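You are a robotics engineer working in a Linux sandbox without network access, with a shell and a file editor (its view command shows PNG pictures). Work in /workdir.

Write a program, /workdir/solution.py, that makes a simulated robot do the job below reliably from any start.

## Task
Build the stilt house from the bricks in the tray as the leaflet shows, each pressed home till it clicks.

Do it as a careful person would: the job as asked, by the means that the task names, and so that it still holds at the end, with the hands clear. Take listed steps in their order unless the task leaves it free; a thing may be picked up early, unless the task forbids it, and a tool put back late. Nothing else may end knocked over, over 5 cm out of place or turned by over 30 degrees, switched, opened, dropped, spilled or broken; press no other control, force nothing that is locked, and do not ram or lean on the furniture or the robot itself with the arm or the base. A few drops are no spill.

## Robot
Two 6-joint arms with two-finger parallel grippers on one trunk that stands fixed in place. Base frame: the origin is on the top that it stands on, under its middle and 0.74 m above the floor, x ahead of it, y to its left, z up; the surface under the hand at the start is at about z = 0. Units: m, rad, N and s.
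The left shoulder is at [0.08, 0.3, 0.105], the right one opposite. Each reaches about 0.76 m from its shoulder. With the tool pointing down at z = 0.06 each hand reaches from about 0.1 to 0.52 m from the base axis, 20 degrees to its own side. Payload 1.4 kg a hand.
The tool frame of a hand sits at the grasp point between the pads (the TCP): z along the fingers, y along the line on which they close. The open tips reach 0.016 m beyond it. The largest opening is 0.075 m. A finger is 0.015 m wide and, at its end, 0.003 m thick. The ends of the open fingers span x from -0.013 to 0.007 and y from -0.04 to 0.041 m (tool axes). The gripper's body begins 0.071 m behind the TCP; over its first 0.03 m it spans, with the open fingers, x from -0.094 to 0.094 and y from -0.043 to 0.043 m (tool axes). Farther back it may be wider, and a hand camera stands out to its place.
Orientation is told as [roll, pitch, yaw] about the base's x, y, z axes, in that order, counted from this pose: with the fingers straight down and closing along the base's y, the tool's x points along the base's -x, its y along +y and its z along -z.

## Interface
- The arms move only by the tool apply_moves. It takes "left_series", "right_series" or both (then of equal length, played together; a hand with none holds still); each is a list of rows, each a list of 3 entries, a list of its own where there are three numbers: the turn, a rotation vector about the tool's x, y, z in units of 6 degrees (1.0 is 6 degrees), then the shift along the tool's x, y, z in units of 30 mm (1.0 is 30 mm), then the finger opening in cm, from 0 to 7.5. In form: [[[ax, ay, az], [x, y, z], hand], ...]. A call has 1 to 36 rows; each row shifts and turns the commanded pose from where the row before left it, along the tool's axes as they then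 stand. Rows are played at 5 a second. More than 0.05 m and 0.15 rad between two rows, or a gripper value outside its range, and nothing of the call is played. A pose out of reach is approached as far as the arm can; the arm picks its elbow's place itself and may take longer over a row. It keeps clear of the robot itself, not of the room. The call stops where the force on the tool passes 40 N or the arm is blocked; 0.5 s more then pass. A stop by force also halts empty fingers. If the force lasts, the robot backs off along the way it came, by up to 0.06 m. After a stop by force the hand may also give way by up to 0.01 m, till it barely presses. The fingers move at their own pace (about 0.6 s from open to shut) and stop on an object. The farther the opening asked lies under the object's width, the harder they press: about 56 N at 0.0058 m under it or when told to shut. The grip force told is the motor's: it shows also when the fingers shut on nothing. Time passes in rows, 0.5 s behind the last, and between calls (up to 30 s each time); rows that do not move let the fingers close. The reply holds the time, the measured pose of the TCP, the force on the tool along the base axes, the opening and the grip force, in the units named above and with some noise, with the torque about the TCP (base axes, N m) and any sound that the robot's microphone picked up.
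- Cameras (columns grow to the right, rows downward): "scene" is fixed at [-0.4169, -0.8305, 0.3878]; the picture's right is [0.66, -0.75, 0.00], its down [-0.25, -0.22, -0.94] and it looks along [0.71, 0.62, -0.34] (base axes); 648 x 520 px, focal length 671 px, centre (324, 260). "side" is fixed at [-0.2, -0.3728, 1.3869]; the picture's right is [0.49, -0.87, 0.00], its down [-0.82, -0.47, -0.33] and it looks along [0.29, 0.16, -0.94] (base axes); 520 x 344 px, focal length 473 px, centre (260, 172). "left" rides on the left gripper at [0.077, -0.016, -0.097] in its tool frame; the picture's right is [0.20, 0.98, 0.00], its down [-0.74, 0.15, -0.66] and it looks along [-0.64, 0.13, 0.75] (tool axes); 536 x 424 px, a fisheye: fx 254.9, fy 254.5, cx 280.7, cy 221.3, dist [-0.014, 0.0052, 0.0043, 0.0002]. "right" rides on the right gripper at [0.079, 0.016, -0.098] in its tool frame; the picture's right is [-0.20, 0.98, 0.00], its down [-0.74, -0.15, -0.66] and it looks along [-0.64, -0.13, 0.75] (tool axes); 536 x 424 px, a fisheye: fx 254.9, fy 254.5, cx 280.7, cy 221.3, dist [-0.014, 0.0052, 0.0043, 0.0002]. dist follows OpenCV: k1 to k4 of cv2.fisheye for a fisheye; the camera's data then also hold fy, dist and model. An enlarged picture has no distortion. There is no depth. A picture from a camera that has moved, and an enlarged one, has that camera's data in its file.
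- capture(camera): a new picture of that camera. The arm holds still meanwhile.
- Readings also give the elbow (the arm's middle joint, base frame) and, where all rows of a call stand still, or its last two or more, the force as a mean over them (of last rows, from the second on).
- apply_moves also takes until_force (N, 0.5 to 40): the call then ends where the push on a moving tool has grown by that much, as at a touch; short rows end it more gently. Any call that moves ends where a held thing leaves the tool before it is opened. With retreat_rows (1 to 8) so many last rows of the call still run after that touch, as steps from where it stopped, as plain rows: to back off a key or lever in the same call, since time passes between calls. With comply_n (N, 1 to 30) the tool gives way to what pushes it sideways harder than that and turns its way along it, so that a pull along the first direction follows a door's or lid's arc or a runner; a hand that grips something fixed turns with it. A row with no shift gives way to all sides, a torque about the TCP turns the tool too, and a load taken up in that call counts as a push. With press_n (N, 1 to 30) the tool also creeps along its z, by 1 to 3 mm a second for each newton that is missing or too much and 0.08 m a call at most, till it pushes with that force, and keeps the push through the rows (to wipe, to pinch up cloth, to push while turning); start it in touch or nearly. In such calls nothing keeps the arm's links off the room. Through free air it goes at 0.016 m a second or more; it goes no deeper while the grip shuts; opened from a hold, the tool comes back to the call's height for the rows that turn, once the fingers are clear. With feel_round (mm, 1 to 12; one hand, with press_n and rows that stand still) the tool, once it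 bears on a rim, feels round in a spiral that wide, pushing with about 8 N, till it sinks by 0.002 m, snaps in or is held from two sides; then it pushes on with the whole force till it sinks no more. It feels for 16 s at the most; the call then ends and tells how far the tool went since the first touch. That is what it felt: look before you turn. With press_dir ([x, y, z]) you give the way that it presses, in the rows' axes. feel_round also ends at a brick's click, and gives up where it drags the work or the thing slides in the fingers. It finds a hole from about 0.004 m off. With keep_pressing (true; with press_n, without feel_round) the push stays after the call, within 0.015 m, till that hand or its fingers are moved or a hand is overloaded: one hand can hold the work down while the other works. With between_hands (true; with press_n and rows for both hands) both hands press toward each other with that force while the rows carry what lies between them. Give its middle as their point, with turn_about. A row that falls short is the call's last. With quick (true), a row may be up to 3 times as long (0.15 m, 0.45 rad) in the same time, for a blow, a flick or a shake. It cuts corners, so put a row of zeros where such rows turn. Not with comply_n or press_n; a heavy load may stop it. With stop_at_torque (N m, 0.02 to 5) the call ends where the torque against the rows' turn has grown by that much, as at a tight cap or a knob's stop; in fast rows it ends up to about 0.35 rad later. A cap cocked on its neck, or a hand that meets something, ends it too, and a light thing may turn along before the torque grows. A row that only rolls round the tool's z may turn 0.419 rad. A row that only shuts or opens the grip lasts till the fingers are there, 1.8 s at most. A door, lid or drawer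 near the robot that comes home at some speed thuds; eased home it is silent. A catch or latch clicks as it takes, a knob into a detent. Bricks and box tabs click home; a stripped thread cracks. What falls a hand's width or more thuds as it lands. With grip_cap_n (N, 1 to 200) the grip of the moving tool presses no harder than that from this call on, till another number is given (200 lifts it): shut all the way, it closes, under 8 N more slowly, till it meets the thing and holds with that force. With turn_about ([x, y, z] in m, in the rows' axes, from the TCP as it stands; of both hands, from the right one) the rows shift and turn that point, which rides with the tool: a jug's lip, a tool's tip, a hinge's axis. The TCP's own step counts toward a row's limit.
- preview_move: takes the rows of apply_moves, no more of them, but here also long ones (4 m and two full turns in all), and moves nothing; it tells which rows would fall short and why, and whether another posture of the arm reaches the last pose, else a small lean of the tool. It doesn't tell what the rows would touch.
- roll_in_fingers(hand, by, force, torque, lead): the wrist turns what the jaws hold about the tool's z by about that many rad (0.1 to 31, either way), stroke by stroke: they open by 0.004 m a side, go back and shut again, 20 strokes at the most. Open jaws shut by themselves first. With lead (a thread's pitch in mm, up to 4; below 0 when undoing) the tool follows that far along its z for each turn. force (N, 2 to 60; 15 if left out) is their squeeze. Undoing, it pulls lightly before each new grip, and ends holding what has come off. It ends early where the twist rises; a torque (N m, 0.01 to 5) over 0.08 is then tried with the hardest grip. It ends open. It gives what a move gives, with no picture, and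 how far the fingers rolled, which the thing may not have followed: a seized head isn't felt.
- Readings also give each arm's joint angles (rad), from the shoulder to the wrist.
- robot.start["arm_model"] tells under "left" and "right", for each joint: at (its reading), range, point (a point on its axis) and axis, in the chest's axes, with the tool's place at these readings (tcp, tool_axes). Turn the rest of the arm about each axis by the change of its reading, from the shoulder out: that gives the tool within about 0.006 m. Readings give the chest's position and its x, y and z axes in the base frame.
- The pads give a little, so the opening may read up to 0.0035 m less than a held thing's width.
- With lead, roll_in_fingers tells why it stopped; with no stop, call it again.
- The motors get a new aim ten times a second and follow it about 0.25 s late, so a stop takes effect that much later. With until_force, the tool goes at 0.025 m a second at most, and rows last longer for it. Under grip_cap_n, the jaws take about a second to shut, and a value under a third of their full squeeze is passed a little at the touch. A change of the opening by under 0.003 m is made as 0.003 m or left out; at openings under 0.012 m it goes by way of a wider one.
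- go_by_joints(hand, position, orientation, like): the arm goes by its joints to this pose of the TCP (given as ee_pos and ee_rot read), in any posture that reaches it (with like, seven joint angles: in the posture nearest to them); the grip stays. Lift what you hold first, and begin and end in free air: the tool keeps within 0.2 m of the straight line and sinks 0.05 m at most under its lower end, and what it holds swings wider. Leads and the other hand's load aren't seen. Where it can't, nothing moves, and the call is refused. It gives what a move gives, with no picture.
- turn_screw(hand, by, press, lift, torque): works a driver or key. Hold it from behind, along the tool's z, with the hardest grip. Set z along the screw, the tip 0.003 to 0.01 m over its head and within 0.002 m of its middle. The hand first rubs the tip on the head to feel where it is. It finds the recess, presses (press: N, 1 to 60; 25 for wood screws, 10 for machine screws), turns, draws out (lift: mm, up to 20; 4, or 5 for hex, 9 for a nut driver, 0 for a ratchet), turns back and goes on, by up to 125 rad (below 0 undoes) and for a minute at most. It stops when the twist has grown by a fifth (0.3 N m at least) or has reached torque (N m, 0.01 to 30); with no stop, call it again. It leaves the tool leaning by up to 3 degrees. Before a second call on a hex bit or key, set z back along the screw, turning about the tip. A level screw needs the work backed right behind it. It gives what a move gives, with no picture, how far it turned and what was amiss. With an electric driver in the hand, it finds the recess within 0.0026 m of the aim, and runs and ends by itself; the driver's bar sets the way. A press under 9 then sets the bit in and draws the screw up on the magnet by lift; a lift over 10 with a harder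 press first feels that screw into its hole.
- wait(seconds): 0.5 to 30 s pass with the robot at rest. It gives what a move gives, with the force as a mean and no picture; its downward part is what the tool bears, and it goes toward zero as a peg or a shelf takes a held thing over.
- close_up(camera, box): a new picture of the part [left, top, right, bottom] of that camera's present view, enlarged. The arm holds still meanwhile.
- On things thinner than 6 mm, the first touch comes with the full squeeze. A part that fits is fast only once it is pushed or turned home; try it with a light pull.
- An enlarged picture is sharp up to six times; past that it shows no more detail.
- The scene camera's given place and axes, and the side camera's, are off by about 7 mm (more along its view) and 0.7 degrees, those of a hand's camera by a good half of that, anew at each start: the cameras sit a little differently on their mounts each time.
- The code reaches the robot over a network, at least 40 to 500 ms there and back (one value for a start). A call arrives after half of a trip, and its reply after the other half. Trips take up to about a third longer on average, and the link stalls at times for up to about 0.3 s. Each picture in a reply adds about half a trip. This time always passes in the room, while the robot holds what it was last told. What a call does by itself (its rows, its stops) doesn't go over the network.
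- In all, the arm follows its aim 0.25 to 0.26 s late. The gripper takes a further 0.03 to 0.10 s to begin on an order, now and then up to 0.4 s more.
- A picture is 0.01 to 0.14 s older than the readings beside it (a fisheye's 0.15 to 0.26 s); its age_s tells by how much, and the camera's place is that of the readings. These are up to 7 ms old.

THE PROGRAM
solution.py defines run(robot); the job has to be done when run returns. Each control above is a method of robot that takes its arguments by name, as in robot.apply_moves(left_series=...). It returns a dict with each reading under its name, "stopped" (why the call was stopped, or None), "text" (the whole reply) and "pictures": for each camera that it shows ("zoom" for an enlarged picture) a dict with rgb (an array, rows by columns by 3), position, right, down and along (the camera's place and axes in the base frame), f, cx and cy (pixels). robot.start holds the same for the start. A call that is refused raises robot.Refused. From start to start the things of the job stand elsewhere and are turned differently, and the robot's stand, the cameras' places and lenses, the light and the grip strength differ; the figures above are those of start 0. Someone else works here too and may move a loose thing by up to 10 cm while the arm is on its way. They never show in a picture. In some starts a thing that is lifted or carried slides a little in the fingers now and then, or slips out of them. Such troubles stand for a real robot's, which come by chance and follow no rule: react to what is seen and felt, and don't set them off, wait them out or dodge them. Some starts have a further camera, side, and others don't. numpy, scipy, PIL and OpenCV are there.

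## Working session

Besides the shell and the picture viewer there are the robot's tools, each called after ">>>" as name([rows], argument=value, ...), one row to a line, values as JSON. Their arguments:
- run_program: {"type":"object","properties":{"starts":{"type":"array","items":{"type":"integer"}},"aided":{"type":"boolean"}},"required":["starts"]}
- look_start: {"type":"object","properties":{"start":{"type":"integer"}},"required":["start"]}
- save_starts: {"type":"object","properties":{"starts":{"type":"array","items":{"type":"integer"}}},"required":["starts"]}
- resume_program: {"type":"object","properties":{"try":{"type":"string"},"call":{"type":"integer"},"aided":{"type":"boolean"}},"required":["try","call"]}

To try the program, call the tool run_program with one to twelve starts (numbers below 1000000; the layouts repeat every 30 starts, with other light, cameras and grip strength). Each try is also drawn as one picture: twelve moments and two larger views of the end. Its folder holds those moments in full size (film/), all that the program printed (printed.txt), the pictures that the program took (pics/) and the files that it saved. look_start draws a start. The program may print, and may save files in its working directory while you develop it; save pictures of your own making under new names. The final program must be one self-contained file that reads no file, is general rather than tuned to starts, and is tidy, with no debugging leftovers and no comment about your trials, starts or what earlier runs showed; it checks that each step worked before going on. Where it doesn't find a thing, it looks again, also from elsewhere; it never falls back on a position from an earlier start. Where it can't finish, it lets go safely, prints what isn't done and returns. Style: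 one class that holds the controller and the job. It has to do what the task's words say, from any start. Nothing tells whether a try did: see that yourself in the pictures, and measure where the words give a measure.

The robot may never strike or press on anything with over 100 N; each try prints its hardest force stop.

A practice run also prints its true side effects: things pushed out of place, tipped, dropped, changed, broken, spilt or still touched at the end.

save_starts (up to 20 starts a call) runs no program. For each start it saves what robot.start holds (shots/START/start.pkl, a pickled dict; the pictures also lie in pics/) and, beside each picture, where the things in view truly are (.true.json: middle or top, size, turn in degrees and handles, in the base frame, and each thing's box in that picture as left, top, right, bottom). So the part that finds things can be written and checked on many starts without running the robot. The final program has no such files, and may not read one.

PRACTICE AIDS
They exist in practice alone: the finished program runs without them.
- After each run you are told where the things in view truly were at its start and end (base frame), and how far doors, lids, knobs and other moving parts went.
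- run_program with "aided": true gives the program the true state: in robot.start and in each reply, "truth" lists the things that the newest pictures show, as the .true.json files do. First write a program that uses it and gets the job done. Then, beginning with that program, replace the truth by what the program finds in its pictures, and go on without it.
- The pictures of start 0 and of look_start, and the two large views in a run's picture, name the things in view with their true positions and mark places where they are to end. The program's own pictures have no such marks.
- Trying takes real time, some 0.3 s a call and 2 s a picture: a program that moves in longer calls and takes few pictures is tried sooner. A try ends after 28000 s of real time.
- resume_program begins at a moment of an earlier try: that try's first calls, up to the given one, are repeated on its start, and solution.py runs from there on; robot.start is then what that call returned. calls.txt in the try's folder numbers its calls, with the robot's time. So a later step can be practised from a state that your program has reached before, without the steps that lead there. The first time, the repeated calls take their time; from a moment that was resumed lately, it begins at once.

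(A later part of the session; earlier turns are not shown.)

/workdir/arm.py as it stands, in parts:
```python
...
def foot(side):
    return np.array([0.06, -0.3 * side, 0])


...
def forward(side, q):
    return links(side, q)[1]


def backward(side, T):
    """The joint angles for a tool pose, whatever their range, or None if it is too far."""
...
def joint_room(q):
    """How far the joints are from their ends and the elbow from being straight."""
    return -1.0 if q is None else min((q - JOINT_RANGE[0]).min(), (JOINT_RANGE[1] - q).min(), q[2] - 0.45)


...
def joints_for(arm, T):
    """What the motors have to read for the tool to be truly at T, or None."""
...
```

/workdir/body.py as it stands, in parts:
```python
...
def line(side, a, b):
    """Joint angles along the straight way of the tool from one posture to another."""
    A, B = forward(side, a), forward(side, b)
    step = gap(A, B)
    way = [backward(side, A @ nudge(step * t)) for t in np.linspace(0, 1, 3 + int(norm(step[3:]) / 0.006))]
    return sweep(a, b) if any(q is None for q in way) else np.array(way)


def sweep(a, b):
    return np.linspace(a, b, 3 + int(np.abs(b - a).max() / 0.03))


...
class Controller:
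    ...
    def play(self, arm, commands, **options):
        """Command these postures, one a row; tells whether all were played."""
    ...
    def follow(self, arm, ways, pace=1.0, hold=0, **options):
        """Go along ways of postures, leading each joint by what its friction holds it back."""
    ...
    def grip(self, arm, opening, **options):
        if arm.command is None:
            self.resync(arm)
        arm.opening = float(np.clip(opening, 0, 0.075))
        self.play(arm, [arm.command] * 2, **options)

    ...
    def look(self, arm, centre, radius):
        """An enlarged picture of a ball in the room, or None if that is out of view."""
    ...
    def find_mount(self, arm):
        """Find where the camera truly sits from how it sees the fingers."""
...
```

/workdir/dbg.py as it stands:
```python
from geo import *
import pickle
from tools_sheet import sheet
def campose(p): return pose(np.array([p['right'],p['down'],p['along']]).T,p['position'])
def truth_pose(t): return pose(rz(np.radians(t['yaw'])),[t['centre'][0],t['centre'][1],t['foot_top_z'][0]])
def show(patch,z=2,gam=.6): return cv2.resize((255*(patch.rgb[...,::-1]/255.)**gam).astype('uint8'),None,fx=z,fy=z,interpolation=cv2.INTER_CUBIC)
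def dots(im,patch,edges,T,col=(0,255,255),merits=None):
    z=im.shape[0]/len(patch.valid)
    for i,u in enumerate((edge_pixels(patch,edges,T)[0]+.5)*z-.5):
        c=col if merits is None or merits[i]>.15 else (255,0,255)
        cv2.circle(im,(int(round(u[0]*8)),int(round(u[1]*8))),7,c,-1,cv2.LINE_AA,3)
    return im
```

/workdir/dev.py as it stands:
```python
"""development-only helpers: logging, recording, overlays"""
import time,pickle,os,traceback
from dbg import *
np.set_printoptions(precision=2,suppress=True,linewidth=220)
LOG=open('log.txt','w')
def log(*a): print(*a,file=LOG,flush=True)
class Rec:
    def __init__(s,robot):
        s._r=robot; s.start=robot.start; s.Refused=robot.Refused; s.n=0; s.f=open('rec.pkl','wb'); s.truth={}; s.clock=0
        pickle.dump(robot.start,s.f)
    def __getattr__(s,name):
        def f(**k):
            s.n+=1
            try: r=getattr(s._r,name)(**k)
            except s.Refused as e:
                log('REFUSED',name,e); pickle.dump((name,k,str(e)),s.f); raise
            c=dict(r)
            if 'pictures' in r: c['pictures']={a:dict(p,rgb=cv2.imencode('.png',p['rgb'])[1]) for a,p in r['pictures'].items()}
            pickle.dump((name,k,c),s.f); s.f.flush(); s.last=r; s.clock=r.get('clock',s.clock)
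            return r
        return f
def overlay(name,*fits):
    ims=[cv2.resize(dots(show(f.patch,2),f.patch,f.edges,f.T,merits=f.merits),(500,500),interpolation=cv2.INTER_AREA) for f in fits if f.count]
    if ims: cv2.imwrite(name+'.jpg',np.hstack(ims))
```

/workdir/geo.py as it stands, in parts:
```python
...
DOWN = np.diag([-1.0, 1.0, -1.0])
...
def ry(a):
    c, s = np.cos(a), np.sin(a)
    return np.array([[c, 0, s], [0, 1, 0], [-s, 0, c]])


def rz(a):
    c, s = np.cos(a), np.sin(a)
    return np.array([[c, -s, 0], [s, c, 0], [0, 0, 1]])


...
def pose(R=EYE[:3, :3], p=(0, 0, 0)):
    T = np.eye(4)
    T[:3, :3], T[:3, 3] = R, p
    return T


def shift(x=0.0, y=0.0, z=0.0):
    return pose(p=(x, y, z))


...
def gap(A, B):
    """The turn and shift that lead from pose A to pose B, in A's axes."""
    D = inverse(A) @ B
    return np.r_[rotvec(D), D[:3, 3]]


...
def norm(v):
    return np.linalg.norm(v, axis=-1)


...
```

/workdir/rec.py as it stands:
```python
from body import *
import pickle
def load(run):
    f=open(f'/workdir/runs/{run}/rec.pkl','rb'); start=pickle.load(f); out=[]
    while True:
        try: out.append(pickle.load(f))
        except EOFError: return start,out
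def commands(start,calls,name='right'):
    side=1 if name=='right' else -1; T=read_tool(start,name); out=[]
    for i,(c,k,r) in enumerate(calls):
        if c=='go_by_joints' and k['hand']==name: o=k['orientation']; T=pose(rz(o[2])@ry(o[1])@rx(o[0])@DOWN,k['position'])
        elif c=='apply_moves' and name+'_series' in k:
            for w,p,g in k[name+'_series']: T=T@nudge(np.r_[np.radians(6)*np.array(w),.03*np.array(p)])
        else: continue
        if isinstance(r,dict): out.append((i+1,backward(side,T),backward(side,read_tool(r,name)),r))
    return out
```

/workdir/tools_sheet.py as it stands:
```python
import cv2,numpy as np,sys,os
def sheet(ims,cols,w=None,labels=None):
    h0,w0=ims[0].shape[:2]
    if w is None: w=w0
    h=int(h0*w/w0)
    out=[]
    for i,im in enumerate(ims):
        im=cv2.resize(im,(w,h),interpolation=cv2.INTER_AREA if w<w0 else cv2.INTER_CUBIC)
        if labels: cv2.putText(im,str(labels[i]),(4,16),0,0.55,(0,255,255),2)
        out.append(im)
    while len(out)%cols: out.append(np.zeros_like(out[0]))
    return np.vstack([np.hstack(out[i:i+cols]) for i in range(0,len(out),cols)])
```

View /workdir/v/a.png

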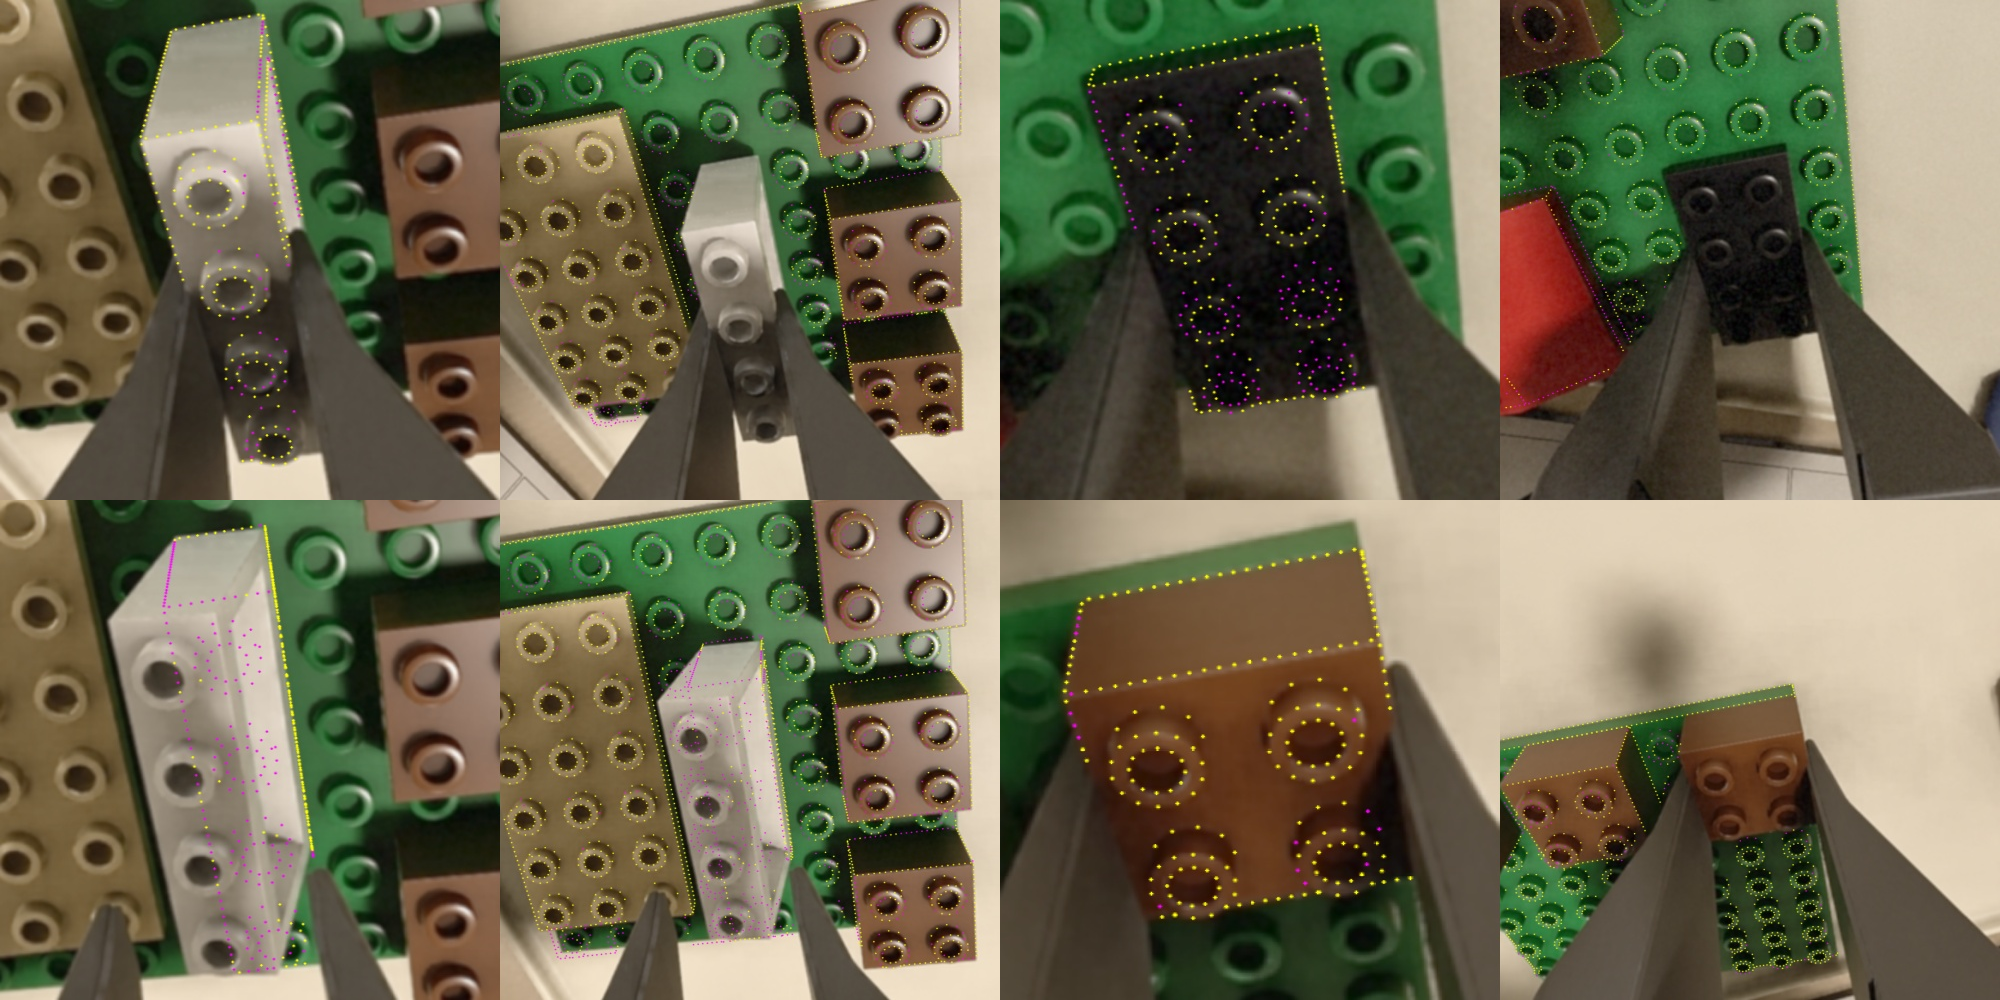

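```bash
cd /workdir && cp solution.py exp2.py
cat > solution.py <<'EOF'
import sys; sys.path.insert(0,'/workdir')
from body import *; from dev import *
def down(p,yaw=0,pitch=0): return pose(rz(yaw)@ry(pitch)@DOWN,p)
def run(robot):
    try: go(Rec(robot))
    except Exception: log(traceback.format_exc())
def go(robot):
    c=Controller(robot); a=c.right
    np.set_printoptions(formatter={'float':lambda x:'%6.1f'%x})
    q=backward(1,down([.3,-.22,.1],.3)); c.follow(a,[sweep(a.q,q)],hold=2)
    def step(tag,cmds):
        q0,c0=a.q,a.command; c.play(a,cmds); log(tag,'dc',(a.command-c0)*1e3,'dq',(a.q-q0)*1e3,'lag',(a.command-a.q)*1e3)
    for j,d,n in((0,.002,9),(1,.004,12)):
        for s in(1,-1):
            for i in range(n): step('j%d'%j,[a.command+s*d*np.eye(6)[j]])
    for i in range(3): step('rest',[a.command]*3)
    for i in range(6):
        s=(-1)**i; step('flip1',[a.command+s*.024*np.eye(6)[1]])
    for i in range(4):
        s=(-1)**i; step('flip6',[a.command+s*.004*k*np.eye(6)[1] for k in range(1,7)])
    for pace in(.1,.3):
      for i in range(6):
        c.follow(a,[line(1,a.q,backward(1,shift(z=.015)@forward(1,q)))],pace=.3)
        c.follow(a,[line(1,a.q,q)],pace=pace,hold=1); log('rep',pace,(a.q-q)*1e3,gap(forward(1,q),forward(1,a.q))*1e3)
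EOF
```

```text
(no output)
```

>>> run_program(starts=[31])

```text
start 31: the program ran to its end; ended at 92 s after 81 calls; force stops 0; side effects: none; picture: runs/011_start31/film.png
truly, at the start (base frame, m): green base plate middle [0.365, -0.223, 0.009], turned 150.0 degrees; brown two-by-two brick middle [0.303, -0.573, 0.016], turned 92.0 degrees; brown two-by-two brick middle [0.239, -0.479, 0.016], turned -92.0 degrees; brown two-by-two brick middle [0.341, -0.101, 0.016], turned 39.0 degrees; brown two-by-two brick middle [0.3, -0.422, 0.016], turned 92.0 degrees; beige three-by-six building plate middle [0.367, -0.542, 0.009], turned 92.0 degrees; beige three-by-six building plate middle [0.37, 0.021, 0.009], turned -89.0 degrees; white one-by-four window frame middle [0.089, -0.046, 0.021], turned -154.0 degrees; white one-by-four window frame middle [0.434, -0.53, 0.025], turned 52.0 degrees; yellow one-by-four window frame middle [0.35, 0.138, 0.021], turned 56.0 degrees; yellow one-by-four window frame middle [0.231, 0.038, 0.025], turned 87.0 degrees; red three-by-four sloped brick middle [0.368, -0.437, 0.016], turned -177.0 degrees; red three-by-four sloped brick middle [0.292, -0.018, 0.016], turned 102.0 degrees; black two-by-four building plate middle [0.24, -0.557, 0.009], turned 88.0 degrees; grey two-by-two sloped brick middle [0.239, -0.418, 0.016], turned 91.0 degrees; blue two-by-two brick middle [0.428, -0.014, 0.016], turned -78.0 degrees
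truly, at the end (base frame, m): green base plate middle [0.365, -0.223, 0.009], turned 150.0 degrees; brown two-by-two brick middle [0.303, -0.573, 0.016], turned 92.0 degrees; brown two-by-two brick middle [0.239, -0.479, 0.016], turned -92.0 degrees; brown two-by-two brick middle [0.341, -0.101, 0.016], turned 39.0 degrees; brown two-by-two brick middle [0.3, -0.422, 0.016], turned 92.0 degrees; beige three-by-six building plate middle [0.367, -0.542, 0.009], turned 92.0 degrees; beige three-by-six building plate middle [0.37, 0.021, 0.009], turned -89.0 degrees; white one-by-four window frame middle [0.089, -0.046, 0.021], turned -154.0 degrees; white one-by-four window frame middle [0.434, -0.53, 0.025], turned 52.0 degrees; yellow one-by-four window frame middle [0.35, 0.138, 0.021], turned 56.0 degrees; yellow one-by-four window frame middle [0.231, 0.038, 0.025], turned 87.0 degrees; red three-by-four sloped brick middle [0.368, -0.437, 0.016], turned -177.0 degrees; red three-by-four sloped brick middle [0.292, -0.018, 0.016], turned 102.0 degrees; black two-by-four building plate middle [0.24, -0.557, 0.009], turned 88.0 degrees; grey two-by-two sloped brick middle [0.239, -0.418, 0.016], turned 91.0 degrees; blue two-by-two brick middle [0.428, -0.014, 0.016], turned -78.0 degrees
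```

```bash
cd /workdir && sed 's/  */ /g' runs/011_start31/log.txt
```

```text
j0 dc [ 2.0 0.0 0.0 0.0 0.0 0.0] dq [ 1.7 0.1 -0.1 0.0 0.0 -0.3] lag [ 11.6 0.9 2.8 -2.6 0.2 13.6]
j0 dc [ 2.0 0.0 0.0 0.0 0.0 0.0] dq [ 1.7 0.5 -1.0 0.5 -0.0 0.7] lag [ 11.9 0.4 3.8 -3.1 0.2 12.9]
j0 dc [ 2.0 0.0 0.0 0.0 0.0 0.0] dq [ 3.8 -1.0 1.9 -0.9 -0.0 1.8] lag [ 10.1 1.4 1.9 -2.1 0.3 11.1]
j0 dc [ 2.0 0.0 0.0 0.0 0.0 0.0] dq [ 1.9 1.2 -1.4 2.2 -0.0 -0.1] lag [ 10.2 0.2 3.3 -4.3 0.3 11.2]
j0 dc [ 2.0 0.0 0.0 0.0 0.0 0.0] dq [ 3.5 0.5 0.3 -0.7 -0.0 0.5] lag [ 8.6 -0.3 3.0 -3.5 0.3 10.6]
j0 dc [ 2.0 0.0 0.0 0.0 0.0 0.0] dq [ 0.0 0.0 0.0 0.0 0.0 0.0] lag [ 10.6 -0.3 3.0 -3.5 0.3 10.6]
j0 dc [ 2.0 0.0 0.0 0.0 0.0 0.0] dq [ 2.3 0.4 -0.4 0.0 -0.0 0.3] lag [ 10.3 -0.7 3.4 -3.6 0.3 10.3]
j0 dc [ 2.0 0.0 0.0 0.0 0.0 0.0] dq [ 0.4 -0.2 0.3 -0.0 -0.0 0.4] lag [ 11.9 -0.5 3.2 -3.5 0.3 9.9]
j0 dc [ 2.0 0.0 0.0 0.0 0.0 0.0] dq [ 3.1 0.6 -1.1 0.5 -0.0 0.1] lag [ 10.8 -1.1 4.2 -4.0 0.3 9.8]
j0 dc [ -2.0 0.0 0.0 0.0 0.0 0.0] dq [ 0.1 -0.4 0.4 -0.0 -0.0 0.1] lag [ 8.7 -0.7 3.8 -4.0 0.3 9.7]
j0 dc [ -2.0 0.0 0.0 0.0 0.0 0.0] dq [ 0.0 0.0 0.0 0.0 0.0 0.0] lag [ 6.7 -0.7 3.8 -4.0 0.3 9.7]
j0 dc [ -2.0 0.0 0.0 0.0 0.0 0.0] dq [ -0.1 0.4 -0.4 0.0 0.0 -0.1] lag [ 4.8 -1.1 4.2 -4.0 0.3 9.8]
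j0 dc [ -2.0 0.0 0.0 0.0 0.0 0.0] dq [ -0.3 -0.1 0.1 -0.0 0.0 -0.3] lag [ 3.1 -0.9 4.1 -4.0 0.3 10.1]
j0 dc [ -2.0 0.0 0.0 0.0 0.0 0.0] dq [ 0.0 0.0 0.0 0.0 0.0 0.0] lag [ 1.1 -0.9 4.1 -4.0 0.3 10.1]
j0 dc [ -2.0 0.0 0.0 0.0 0.0 0.0] dq [ -1.5 -0.1 0.5 -0.4 0.0 -0.5] lag [ 0.6 -0.9 3.6 -3.6 0.3 10.6]
j0 dc [ -2.0 0.0 0.0 0.0 0.0 0.0] dq [ -0.5 -0.5 0.2 0.3 -0.0 1.5] lag [ -0.9 -0.3 3.4 -3.9 0.3 9.1]
j0 dc [ -2.0 0.0 0.0 0.0 0.0 0.0] dq [ -0.3 -0.1 0.1 -0.0 0.0 -0.3] lag [ -2.5 -0.2 3.3 -3.9 0.3 9.5]
j0 dc [ -2.0 0.0 0.0 0.0 0.0 0.0] dq [ -2.2 1.3 -1.7 1.4 -0.0 -0.2] lag [ -2.3 -1.5 5.0 -5.3 0.4 9.7]
j1 dc [ 0.0 4.0 0.0 0.0 0.0 0.0] dq [ 0.2 -0.3 0.5 -1.3 -0.0 2.2] lag [ -2.5 2.8 4.4 -4.0 0.4 7.5]
j1 dc [ 0.0 4.0 0.0 0.0 0.0 0.0] dq [ 0.5 0.2 -0.1 0.8 0.0 -1.5] lag [ -3.1 6.6 4.5 -4.9 0.4 8.9]
j1 dc [ 0.0 4.0 0.0 0.0 0.0 0.0] dq [ 0.2 -0.4 0.7 -1.3 0.0 0.2] lag [ -3.3 11.0 3.8 -3.6 0.4 8.7]
j1 dc [ 0.0 4.0 0.0 0.0 0.0 0.0] dq [ -1.2 3.2 1.7 0.0 -0.1 0.8] lag [ -2.1 11.7 2.1 -3.6 0.5 7.9]
j1 dc [ 0.0 4.0 0.0 0.0 0.0 0.0] dq [ 1.0 0.9 -0.0 0.1 0.0 -1.0] lag [ -3.1 14.8 2.1 -3.7 0.5 8.9]
j1 dc [ 0.0 4.0 0.0 0.0 0.0 0.0] dq [ -0.9 6.1 -1.6 1.6 0.8 1.1] lag [ -2.2 12.7 3.7 -5.3 -0.4 7.8]
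j1 dc [ 0.0 4.0 0.0 0.0 0.0 0.0] dq [ -0.1 0.4 -0.1 -0.3 0.0 -0.1] lag [ -2.1 16.3 3.8 -5.0 -0.4 7.9]
j1 dc [ 0.0 4.0 0.0 0.0 0.0 0.0] dq [ -0.3 5.0 0.6 -0.6 -1.1 -1.3] lag [ -1.8 15.4 3.2 -4.4 0.7 9.2]
j1 dc [ 0.0 4.0 0.0 0.0 0.0 0.0] dq [ -0.8 3.8 1.1 0.1 -0.1 0.2] lag [ -0.9 15.6 2.0 -4.4 0.8 9.1]
j1 dc [ 0.0 4.0 0.0 0.0 0.0 0.0] dq [ 2.0 6.7 -0.5 0.8 0.8 2.0] lag [ -3.0 12.9 2.6 -5.3 0.0 7.0]
j1 dc [ 0.0 4.0 0.0 0.0 0.0 0.0] dq [ -1.2 -1.3 1.5 -2.2 -0.9 -2.2] lag [ -1.8 18.2 1.1 -3.1 0.9 9.2]
j1 dc [ 0.0 4.0 0.0 0.0 0.0 0.0] dq [ 0.9 7.9 -3.2 2.2 -0.2 1.9] lag [ -2.7 14.2 4.3 -5.3 1.1 7.3]
j1 dc [ 0.0 -4.0 0.0 0.0 0.0 0.0] dq [ -0.9 -0.4 0.1 0.3 0.0 -0.9] lag [ -1.7 10.7 4.2 -5.7 1.1 8.3]
j1 dc [ 0.0 -4.0 0.0 0.0 0.0 0.0] dq [ 0.4 -0.2 0.3 -0.0 -0.0 0.4] lag [ -2.2 6.9 3.9 -5.6 1.1 7.9]
j1 dc [ 0.0 -4.0 0.0 0.0 0.0 0.0] dq [ 0.5 0.6 -0.7 0.1 -0.0 0.5] lag [ -2.7 2.3 4.6 -5.7 1.1 7.3]
j1 dc [ 0.0 -4.0 0.0 0.0 0.0 0.0] dq [ -0.1 -0.9 0.6 0.3 0.0 -0.1] lag [ -2.6 -0.8 4.0 -6.0 1.1 7.4]
j1 dc [ 0.0 -4.0 0.0 0.0 0.0 0.0] dq [ -0.8 -0.1 -0.1 -0.8 0.1 -1.8] lag [ -1.8 -4.7 4.1 -5.2 1.0 9.2]
j1 dc [ 0.0 -4.0 0.0 0.0 0.0 0.0] dq [ 0.3 0.1 -0.1 0.0 -0.0 0.3] lag [ -2.1 -8.8 4.2 -5.2 1.0 8.9]
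j1 dc [ 0.0 -4.0 0.0 0.0 0.0 0.0] dq [ -0.2 0.2 -0.6 0.4 0.9 1.8] lag [ -1.9 -13.0 4.8 -5.6 0.1 7.1]
j1 dc [ 0.0 -4.0 0.0 0.0 0.0 0.0] dq [ 0.2 -0.3 -0.1 0.3 -0.9 -1.8] lag [ -2.1 -16.7 4.9 -6.0 1.0 8.9]
j1 dc [ 0.0 -4.0 0.0 0.0 0.0 0.0] dq [ -0.2 -0.5 0.2 0.3 0.0 -0.2] lag [ -1.9 -20.2 4.7 -6.3 1.0 9.1]
j1 dc [ 0.0 -4.0 0.0 0.0 0.0 0.0] dq [ -0.6 -0.8 0.5 -1.7 -0.0 1.4] lag [ -1.3 -23.4 4.2 -4.6 1.0 7.7]
j1 dc [ 0.0 -4.0 0.0 0.0 0.0 0.0] dq [ 0.1 -0.4 0.4 -0.1 -0.0 0.1] lag [ -1.4 -27.0 3.8 -4.6 1.0 7.6]
j1 dc [ 0.0 -4.0 0.0 0.0 0.0 0.0] dq [ -0.5 -12.8 1.7 -0.8 0.3 -0.5] lag [ -0.9 -18.2 2.1 -3.8 0.8 8.1]
rest dc [ 0.0 0.0 0.0 0.0 0.0 0.0] dq [ -0.1 0.3 -0.7 0.4 0.0 -0.1] lag [ -0.8 -18.5 2.9 -4.2 0.7 8.2]
rest dc [ 0.0 0.0 0.0 0.0 0.0 0.0] dq [ -0.4 -1.0 0.7 0.3 0.0 -0.4] lag [ -0.4 -17.5 2.1 -4.5 0.7 8.6]
rest dc [ 0.0 0.0 0.0 0.0 0.0 0.0] dq [ 0.0 0.0 0.0 0.0 0.0 0.0] lag [ -0.4 -17.5 2.1 -4.5 0.7 8.6]
flip1 dc [ 0.0 24.0 0.0 0.0 0.0 0.0] dq [ 0.5 0.7 -0.0 -0.7 -0.0 0.5] lag [ -0.9 5.8 2.1 -3.8 0.8 8.1]
flip1 dc [ 0.0 -24.0 0.0 0.0 0.0 0.0] dq [ 0.1 -0.5 -0.3 0.7 -0.0 0.1] lag [ -1.0 -17.7 2.4 -4.5 0.8 8.0]
flip1 dc [ 0.0 24.0 0.0 0.0 0.0 0.0] dq [ -0.8 0.6 0.1 -0.7 0.0 -0.8] lag [ -0.2 5.7 2.3 -3.8 0.7 8.8]
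flip1 dc [ 0.0 -24.0 0.0 0.0 0.0 0.0] dq [ 0.4 -0.3 -0.1 0.4 -0.0 0.4] lag [ -0.6 -18.0 2.3 -4.1 0.7 8.4]
flip1 dc [ 0.0 24.0 0.0 0.0 0.0 0.0] dq [ 0.2 -0.2 1.0 -2.8 1.0 0.2] lag [ -0.7 6.2 1.3 -1.3 -0.3 8.3]
flip1 dc [ 0.0 -24.0 0.0 0.0 0.0 0.0] dq [ -0.3 -1.5 0.5 -1.0 -0.9 -0.3] lag [ -0.4 -16.3 0.8 -0.3 0.7 8.6]
flip6 dc [ 0.0 24.0 0.0 0.0 0.0 0.0] dq [ 0.9 3.0 -1.7 2.8 -0.1 0.9] lag [ -1.3 4.7 2.5 -3.1 0.8 7.7]
flip6 dc [ 0.0 -24.0 0.0 0.0 0.0 0.0] dq [ -0.8 -3.4 1.8 -2.4 0.1 -0.8] lag [ -0.5 -15.9 0.7 -0.7 0.7 8.5]
flip6 dc [ 0.0 24.0 0.0 0.0 0.0 0.0] dq [ 0.9 1.8 -0.4 0.6 0.9 0.9] lag [ -1.5 6.3 1.2 -1.3 -0.3 7.5]
flip6 dc [ 0.0 -24.0 0.0 0.0 0.0 0.0] dq [ -1.3 -1.8 0.5 -0.7 -1.0 0.7] lag [ -0.2 -15.8 0.7 -0.7 0.7 6.8]
rep 0.1 [ -0.1 4.2 -1.5 -0.7 -0.0 -6.1] [ 0.0 2.0 -6.0 -0.5 -0.3 0.7]
rep 0.1 [ 2.4 0.1 -2.2 -0.9 0.0 -2.6] [ -0.0 -3.0 -5.0 -0.8 0.5 -0.4]
rep 0.1 [ -1.3 -0.8 -8.4 4.2 0.1 -1.3] [ -0.0 -5.0 -0.0 -1.2 -0.4 -2.1]
rep 0.1 [ -0.8 0.3 -5.1 2.8 0.0 2.2] [ 0.0 -2.0 3.0 -0.7 -0.1 -1.1]
rep 0.1 [ -1.2 0.0 -9.6 4.6 0.1 -1.2] [ 0.0 -5.0 -0.0 -1.5 -0.3 -2.2]
rep 0.1 [ -1.8 -0.0 -7.7 4.7 0.1 1.2] [ 0.0 -3.0 3.0 -0.9 -0.4 -1.8]
rep 0.3 [ -1.5 2.1 -6.3 2.2 2.0 0.5] [ 2.0 -2.0 2.0 -1.2 -0.7 -0.9]
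rep 0.3 [ -1.0 1.2 -1.4 0.2 2.0 -1.0] [ 2.0 -0.0 0.0 -0.3 -0.6 -0.0]
rep 0.3 [ -1.7 -0.8 -3.9 -0.2 0.1 -0.7] [ 0.0 -5.0 1.0 -1.1 -0.5 -1.0]
rep 0.3 [ 1.5 0.4 -5.7 0.3 1.1 1.5] [ 1.0 -5.0 0.0 -1.4 0.3 -1.1]
rep 0.3 [ 3.4 2.5 -3.1 -1.3 2.0 1.4] [ 2.0 -2.0 -2.0 -1.1 0.6 -0.0]
rep 0.3 [ 2.2 -1.0 -2.1 -1.8 0.1 -0.8] [ -0.0 -5.0 -3.0 -1.0 0.5 -0.6]
```

```bash
cd /workdir
python3 - <<'EOF'
import cv2,os,sys,numpy as np
sys.path.insert(0,'/workdir')
from tools_sheet import sheet
ims=[];lab=[]
for s in (2,3,4,7,12,14,15,19,21,23,24,25,26,27,29):
    f=f'/workdir/shots/{s}/pics/000_side.png'
    if not os.path.exists(f): f=f.replace('side','scene')
    im=cv2.imread(f); im=(255*(im/255.)**.7).astype('uint8'); ims.append(cv2.resize(im,(520,370))); lab.append(s)
cv2.imwrite('/workdir/v/a.png',sheet(ims,4,w=480,labels=lab))
EOF
```

```text
(no output)
```

View /workdir/v/a.png

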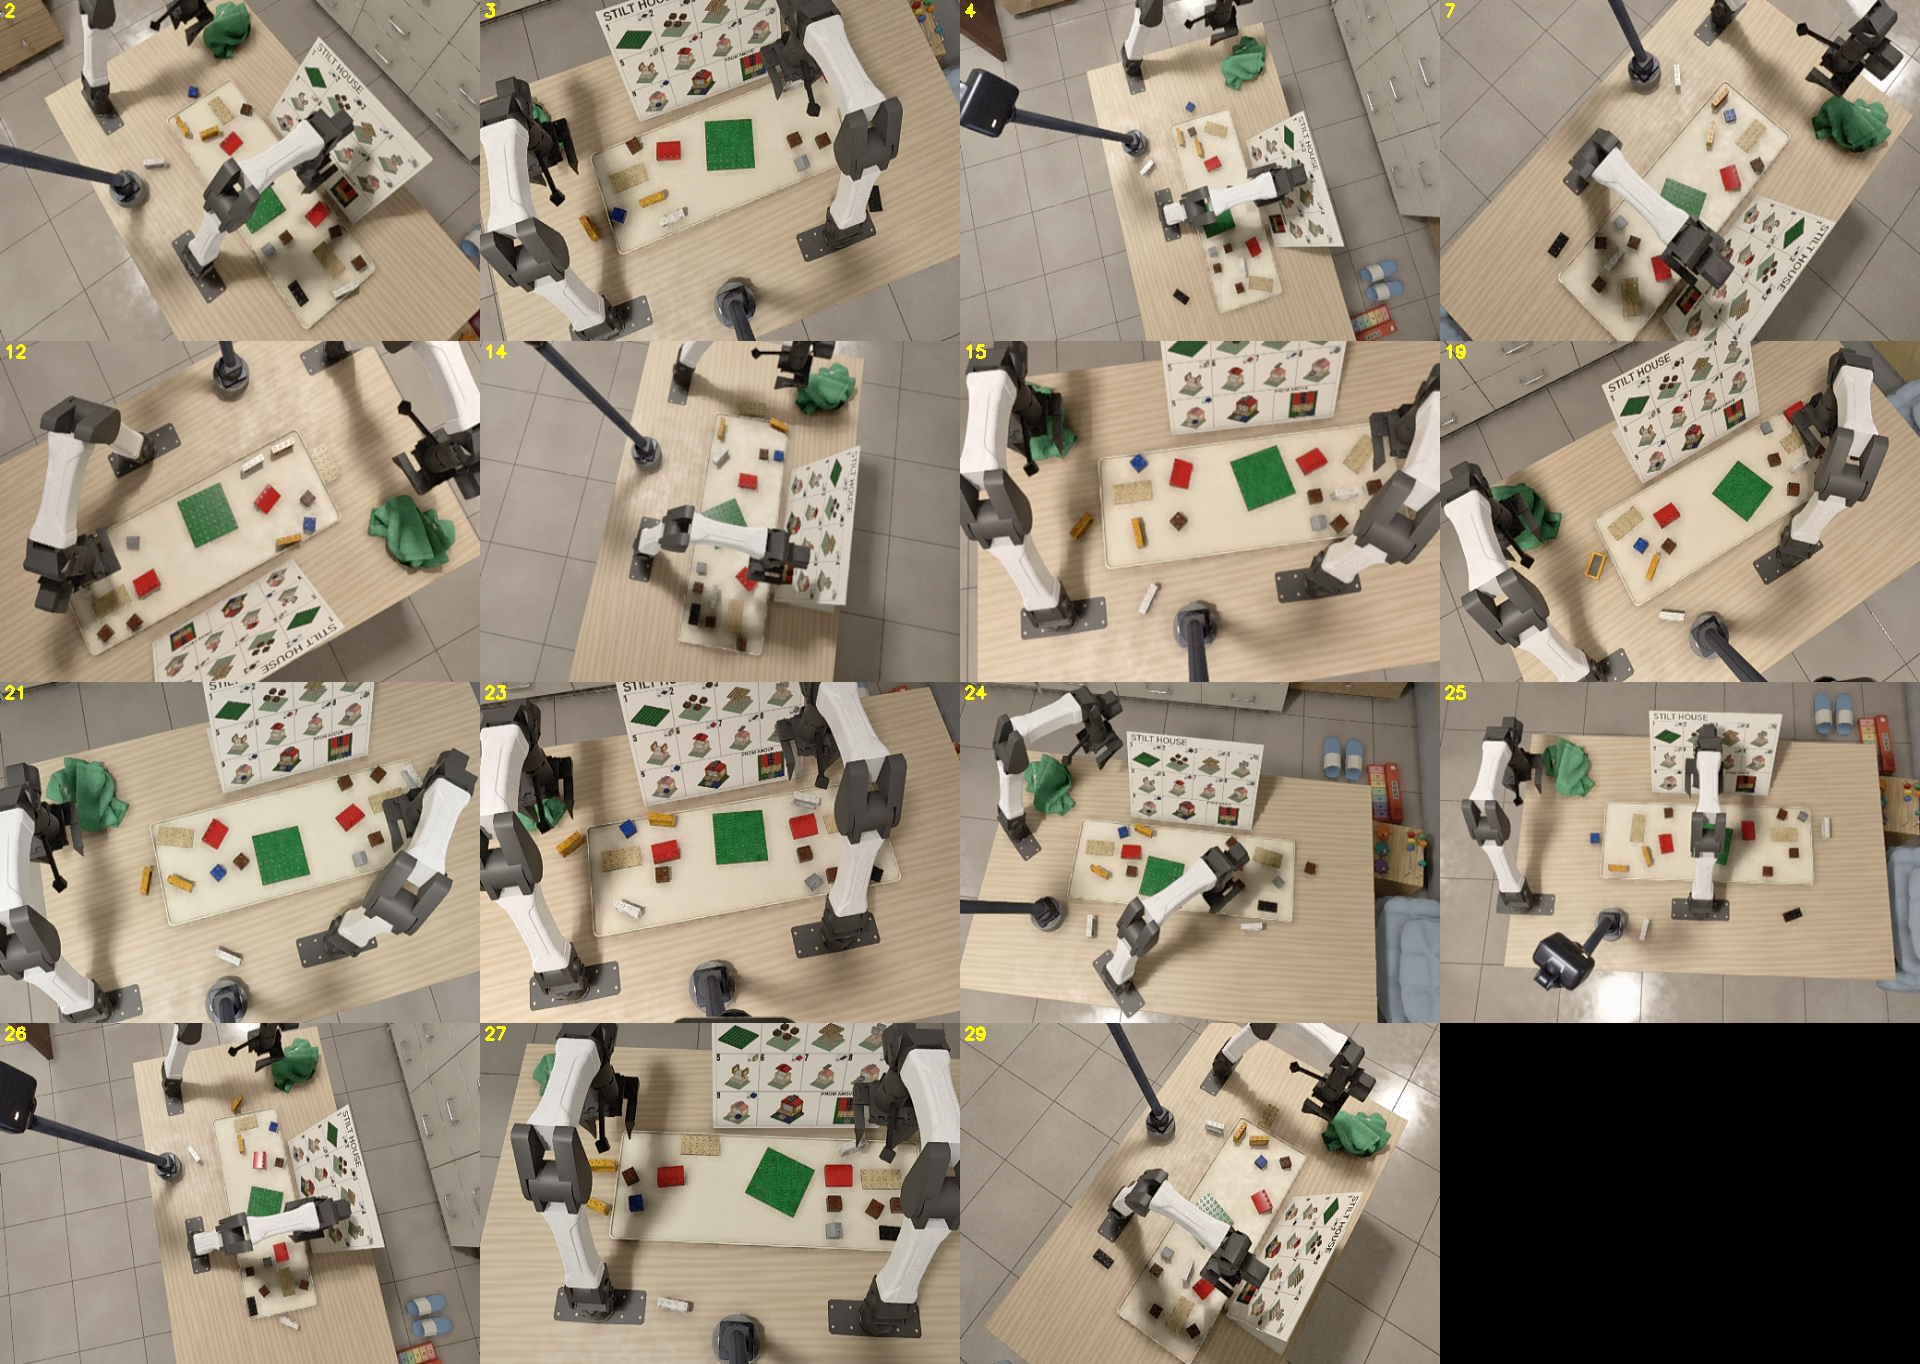

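```bash
cd /workdir && cat > solution.py <<'EOF'
import sys; sys.path.insert(0,'/workdir')
from body import *; from dev import *
def run(robot):
    try: go(Rec(robot))
    except Exception: log(traceback.format_exc())
def polar(a,az,r,z,pitch=0,yaw=0):
    az=a.side*np.radians(az)
    return pose(rz(az+a.side*np.radians(yaw))@ry(-np.radians(pitch))@DOWN,foot(a.side)+rz(az)@[r,0,z])
def go(robot):
    c=Controller(robot); V=[]; G=[(SHAPES['green'],EYE)]
    def to(a,T):
        q=joints_for(a,T)
        if joint_room(q)<.02: log('skip',T[:3,3]); return False
        c.follow(a,[sweep(a.q,q)],hold=1); return True
    def keep(tag,a,v):
        if v: V.append((tag,a.name,robot.n,a.width))
    def snap(tag,a):
        robot.capture(camera=a.name); V.append((tag,a.name,robot.n,a.width))
    def plate():
        t=[t for t in robot.last.get('truth',[])+robot.start['truth'] if 'green base' in t['name']]; return np.array(t[0]['centre'])
    to(c.left,polar(c.left,-30,.2,.15))
    for a in c.arms:
        to(a,polar(a,-55,.2,.15)); n=robot.n; log('mount',c.find_mount(a),gap(a.told_mount,a.mount)*1e3); V.append(('mount',a.name,a.mount,a.told_mount))
        c.grip(a,0)
        poses=[(-55,.2,.15,0),(0,.2,.15,0),(55,.2,.15,0),(42,.3,.18,15),(0,.3,.18,15),(-45,.3,.18,15)]
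        if a.side<0: poses=poses[:5]
        for p in poses:
            if not to(a,polar(a,*p)): continue
            snap('survey',a); g=plate()
            keep('plate',a,c.look(a,g,.12))
            for box in([70,20,290,240],[260,20,480,240]):
                robot.close_up(camera=a.name,box=box); V.append(('tile',a.name,robot.n,a.width))
        if a.side>0:
            for az in(-20,25):
                to(a,polar(a,az,.26,.24,45)); snap('leaflet',a)
                if az>0: robot.close_up(camera=a.name,box=[130,10,430,310]); V.append(('read',a.name,robot.n,a.width))
        g=plate(); d=g-foot(a.side); az=np.degrees(np.arctan2(d[1],d[0]))*a.side; r=min(norm(d[:2]),.44)
        for daz,dr,z,pitch,yaw in(((0,-.07,.1,0,0),(-25,-.04,.13,0,70),(20,-.04,.13,0,-70),(0,-.03,.15,-5,0)) if a.side>0 else((-8,-.07,.13,5,0),(-22,-.07,.13,5,45))):
            if to(a,polar(a,az+daz,r+dr,z,pitch,yaw)): keep('plate',a,c.look(a,g,.12))
        to(a,polar(a,-45,.2,.15))
    pickle.dump(V,open('views.pkl','wb'))
EOF
```

```text
(no output)
```

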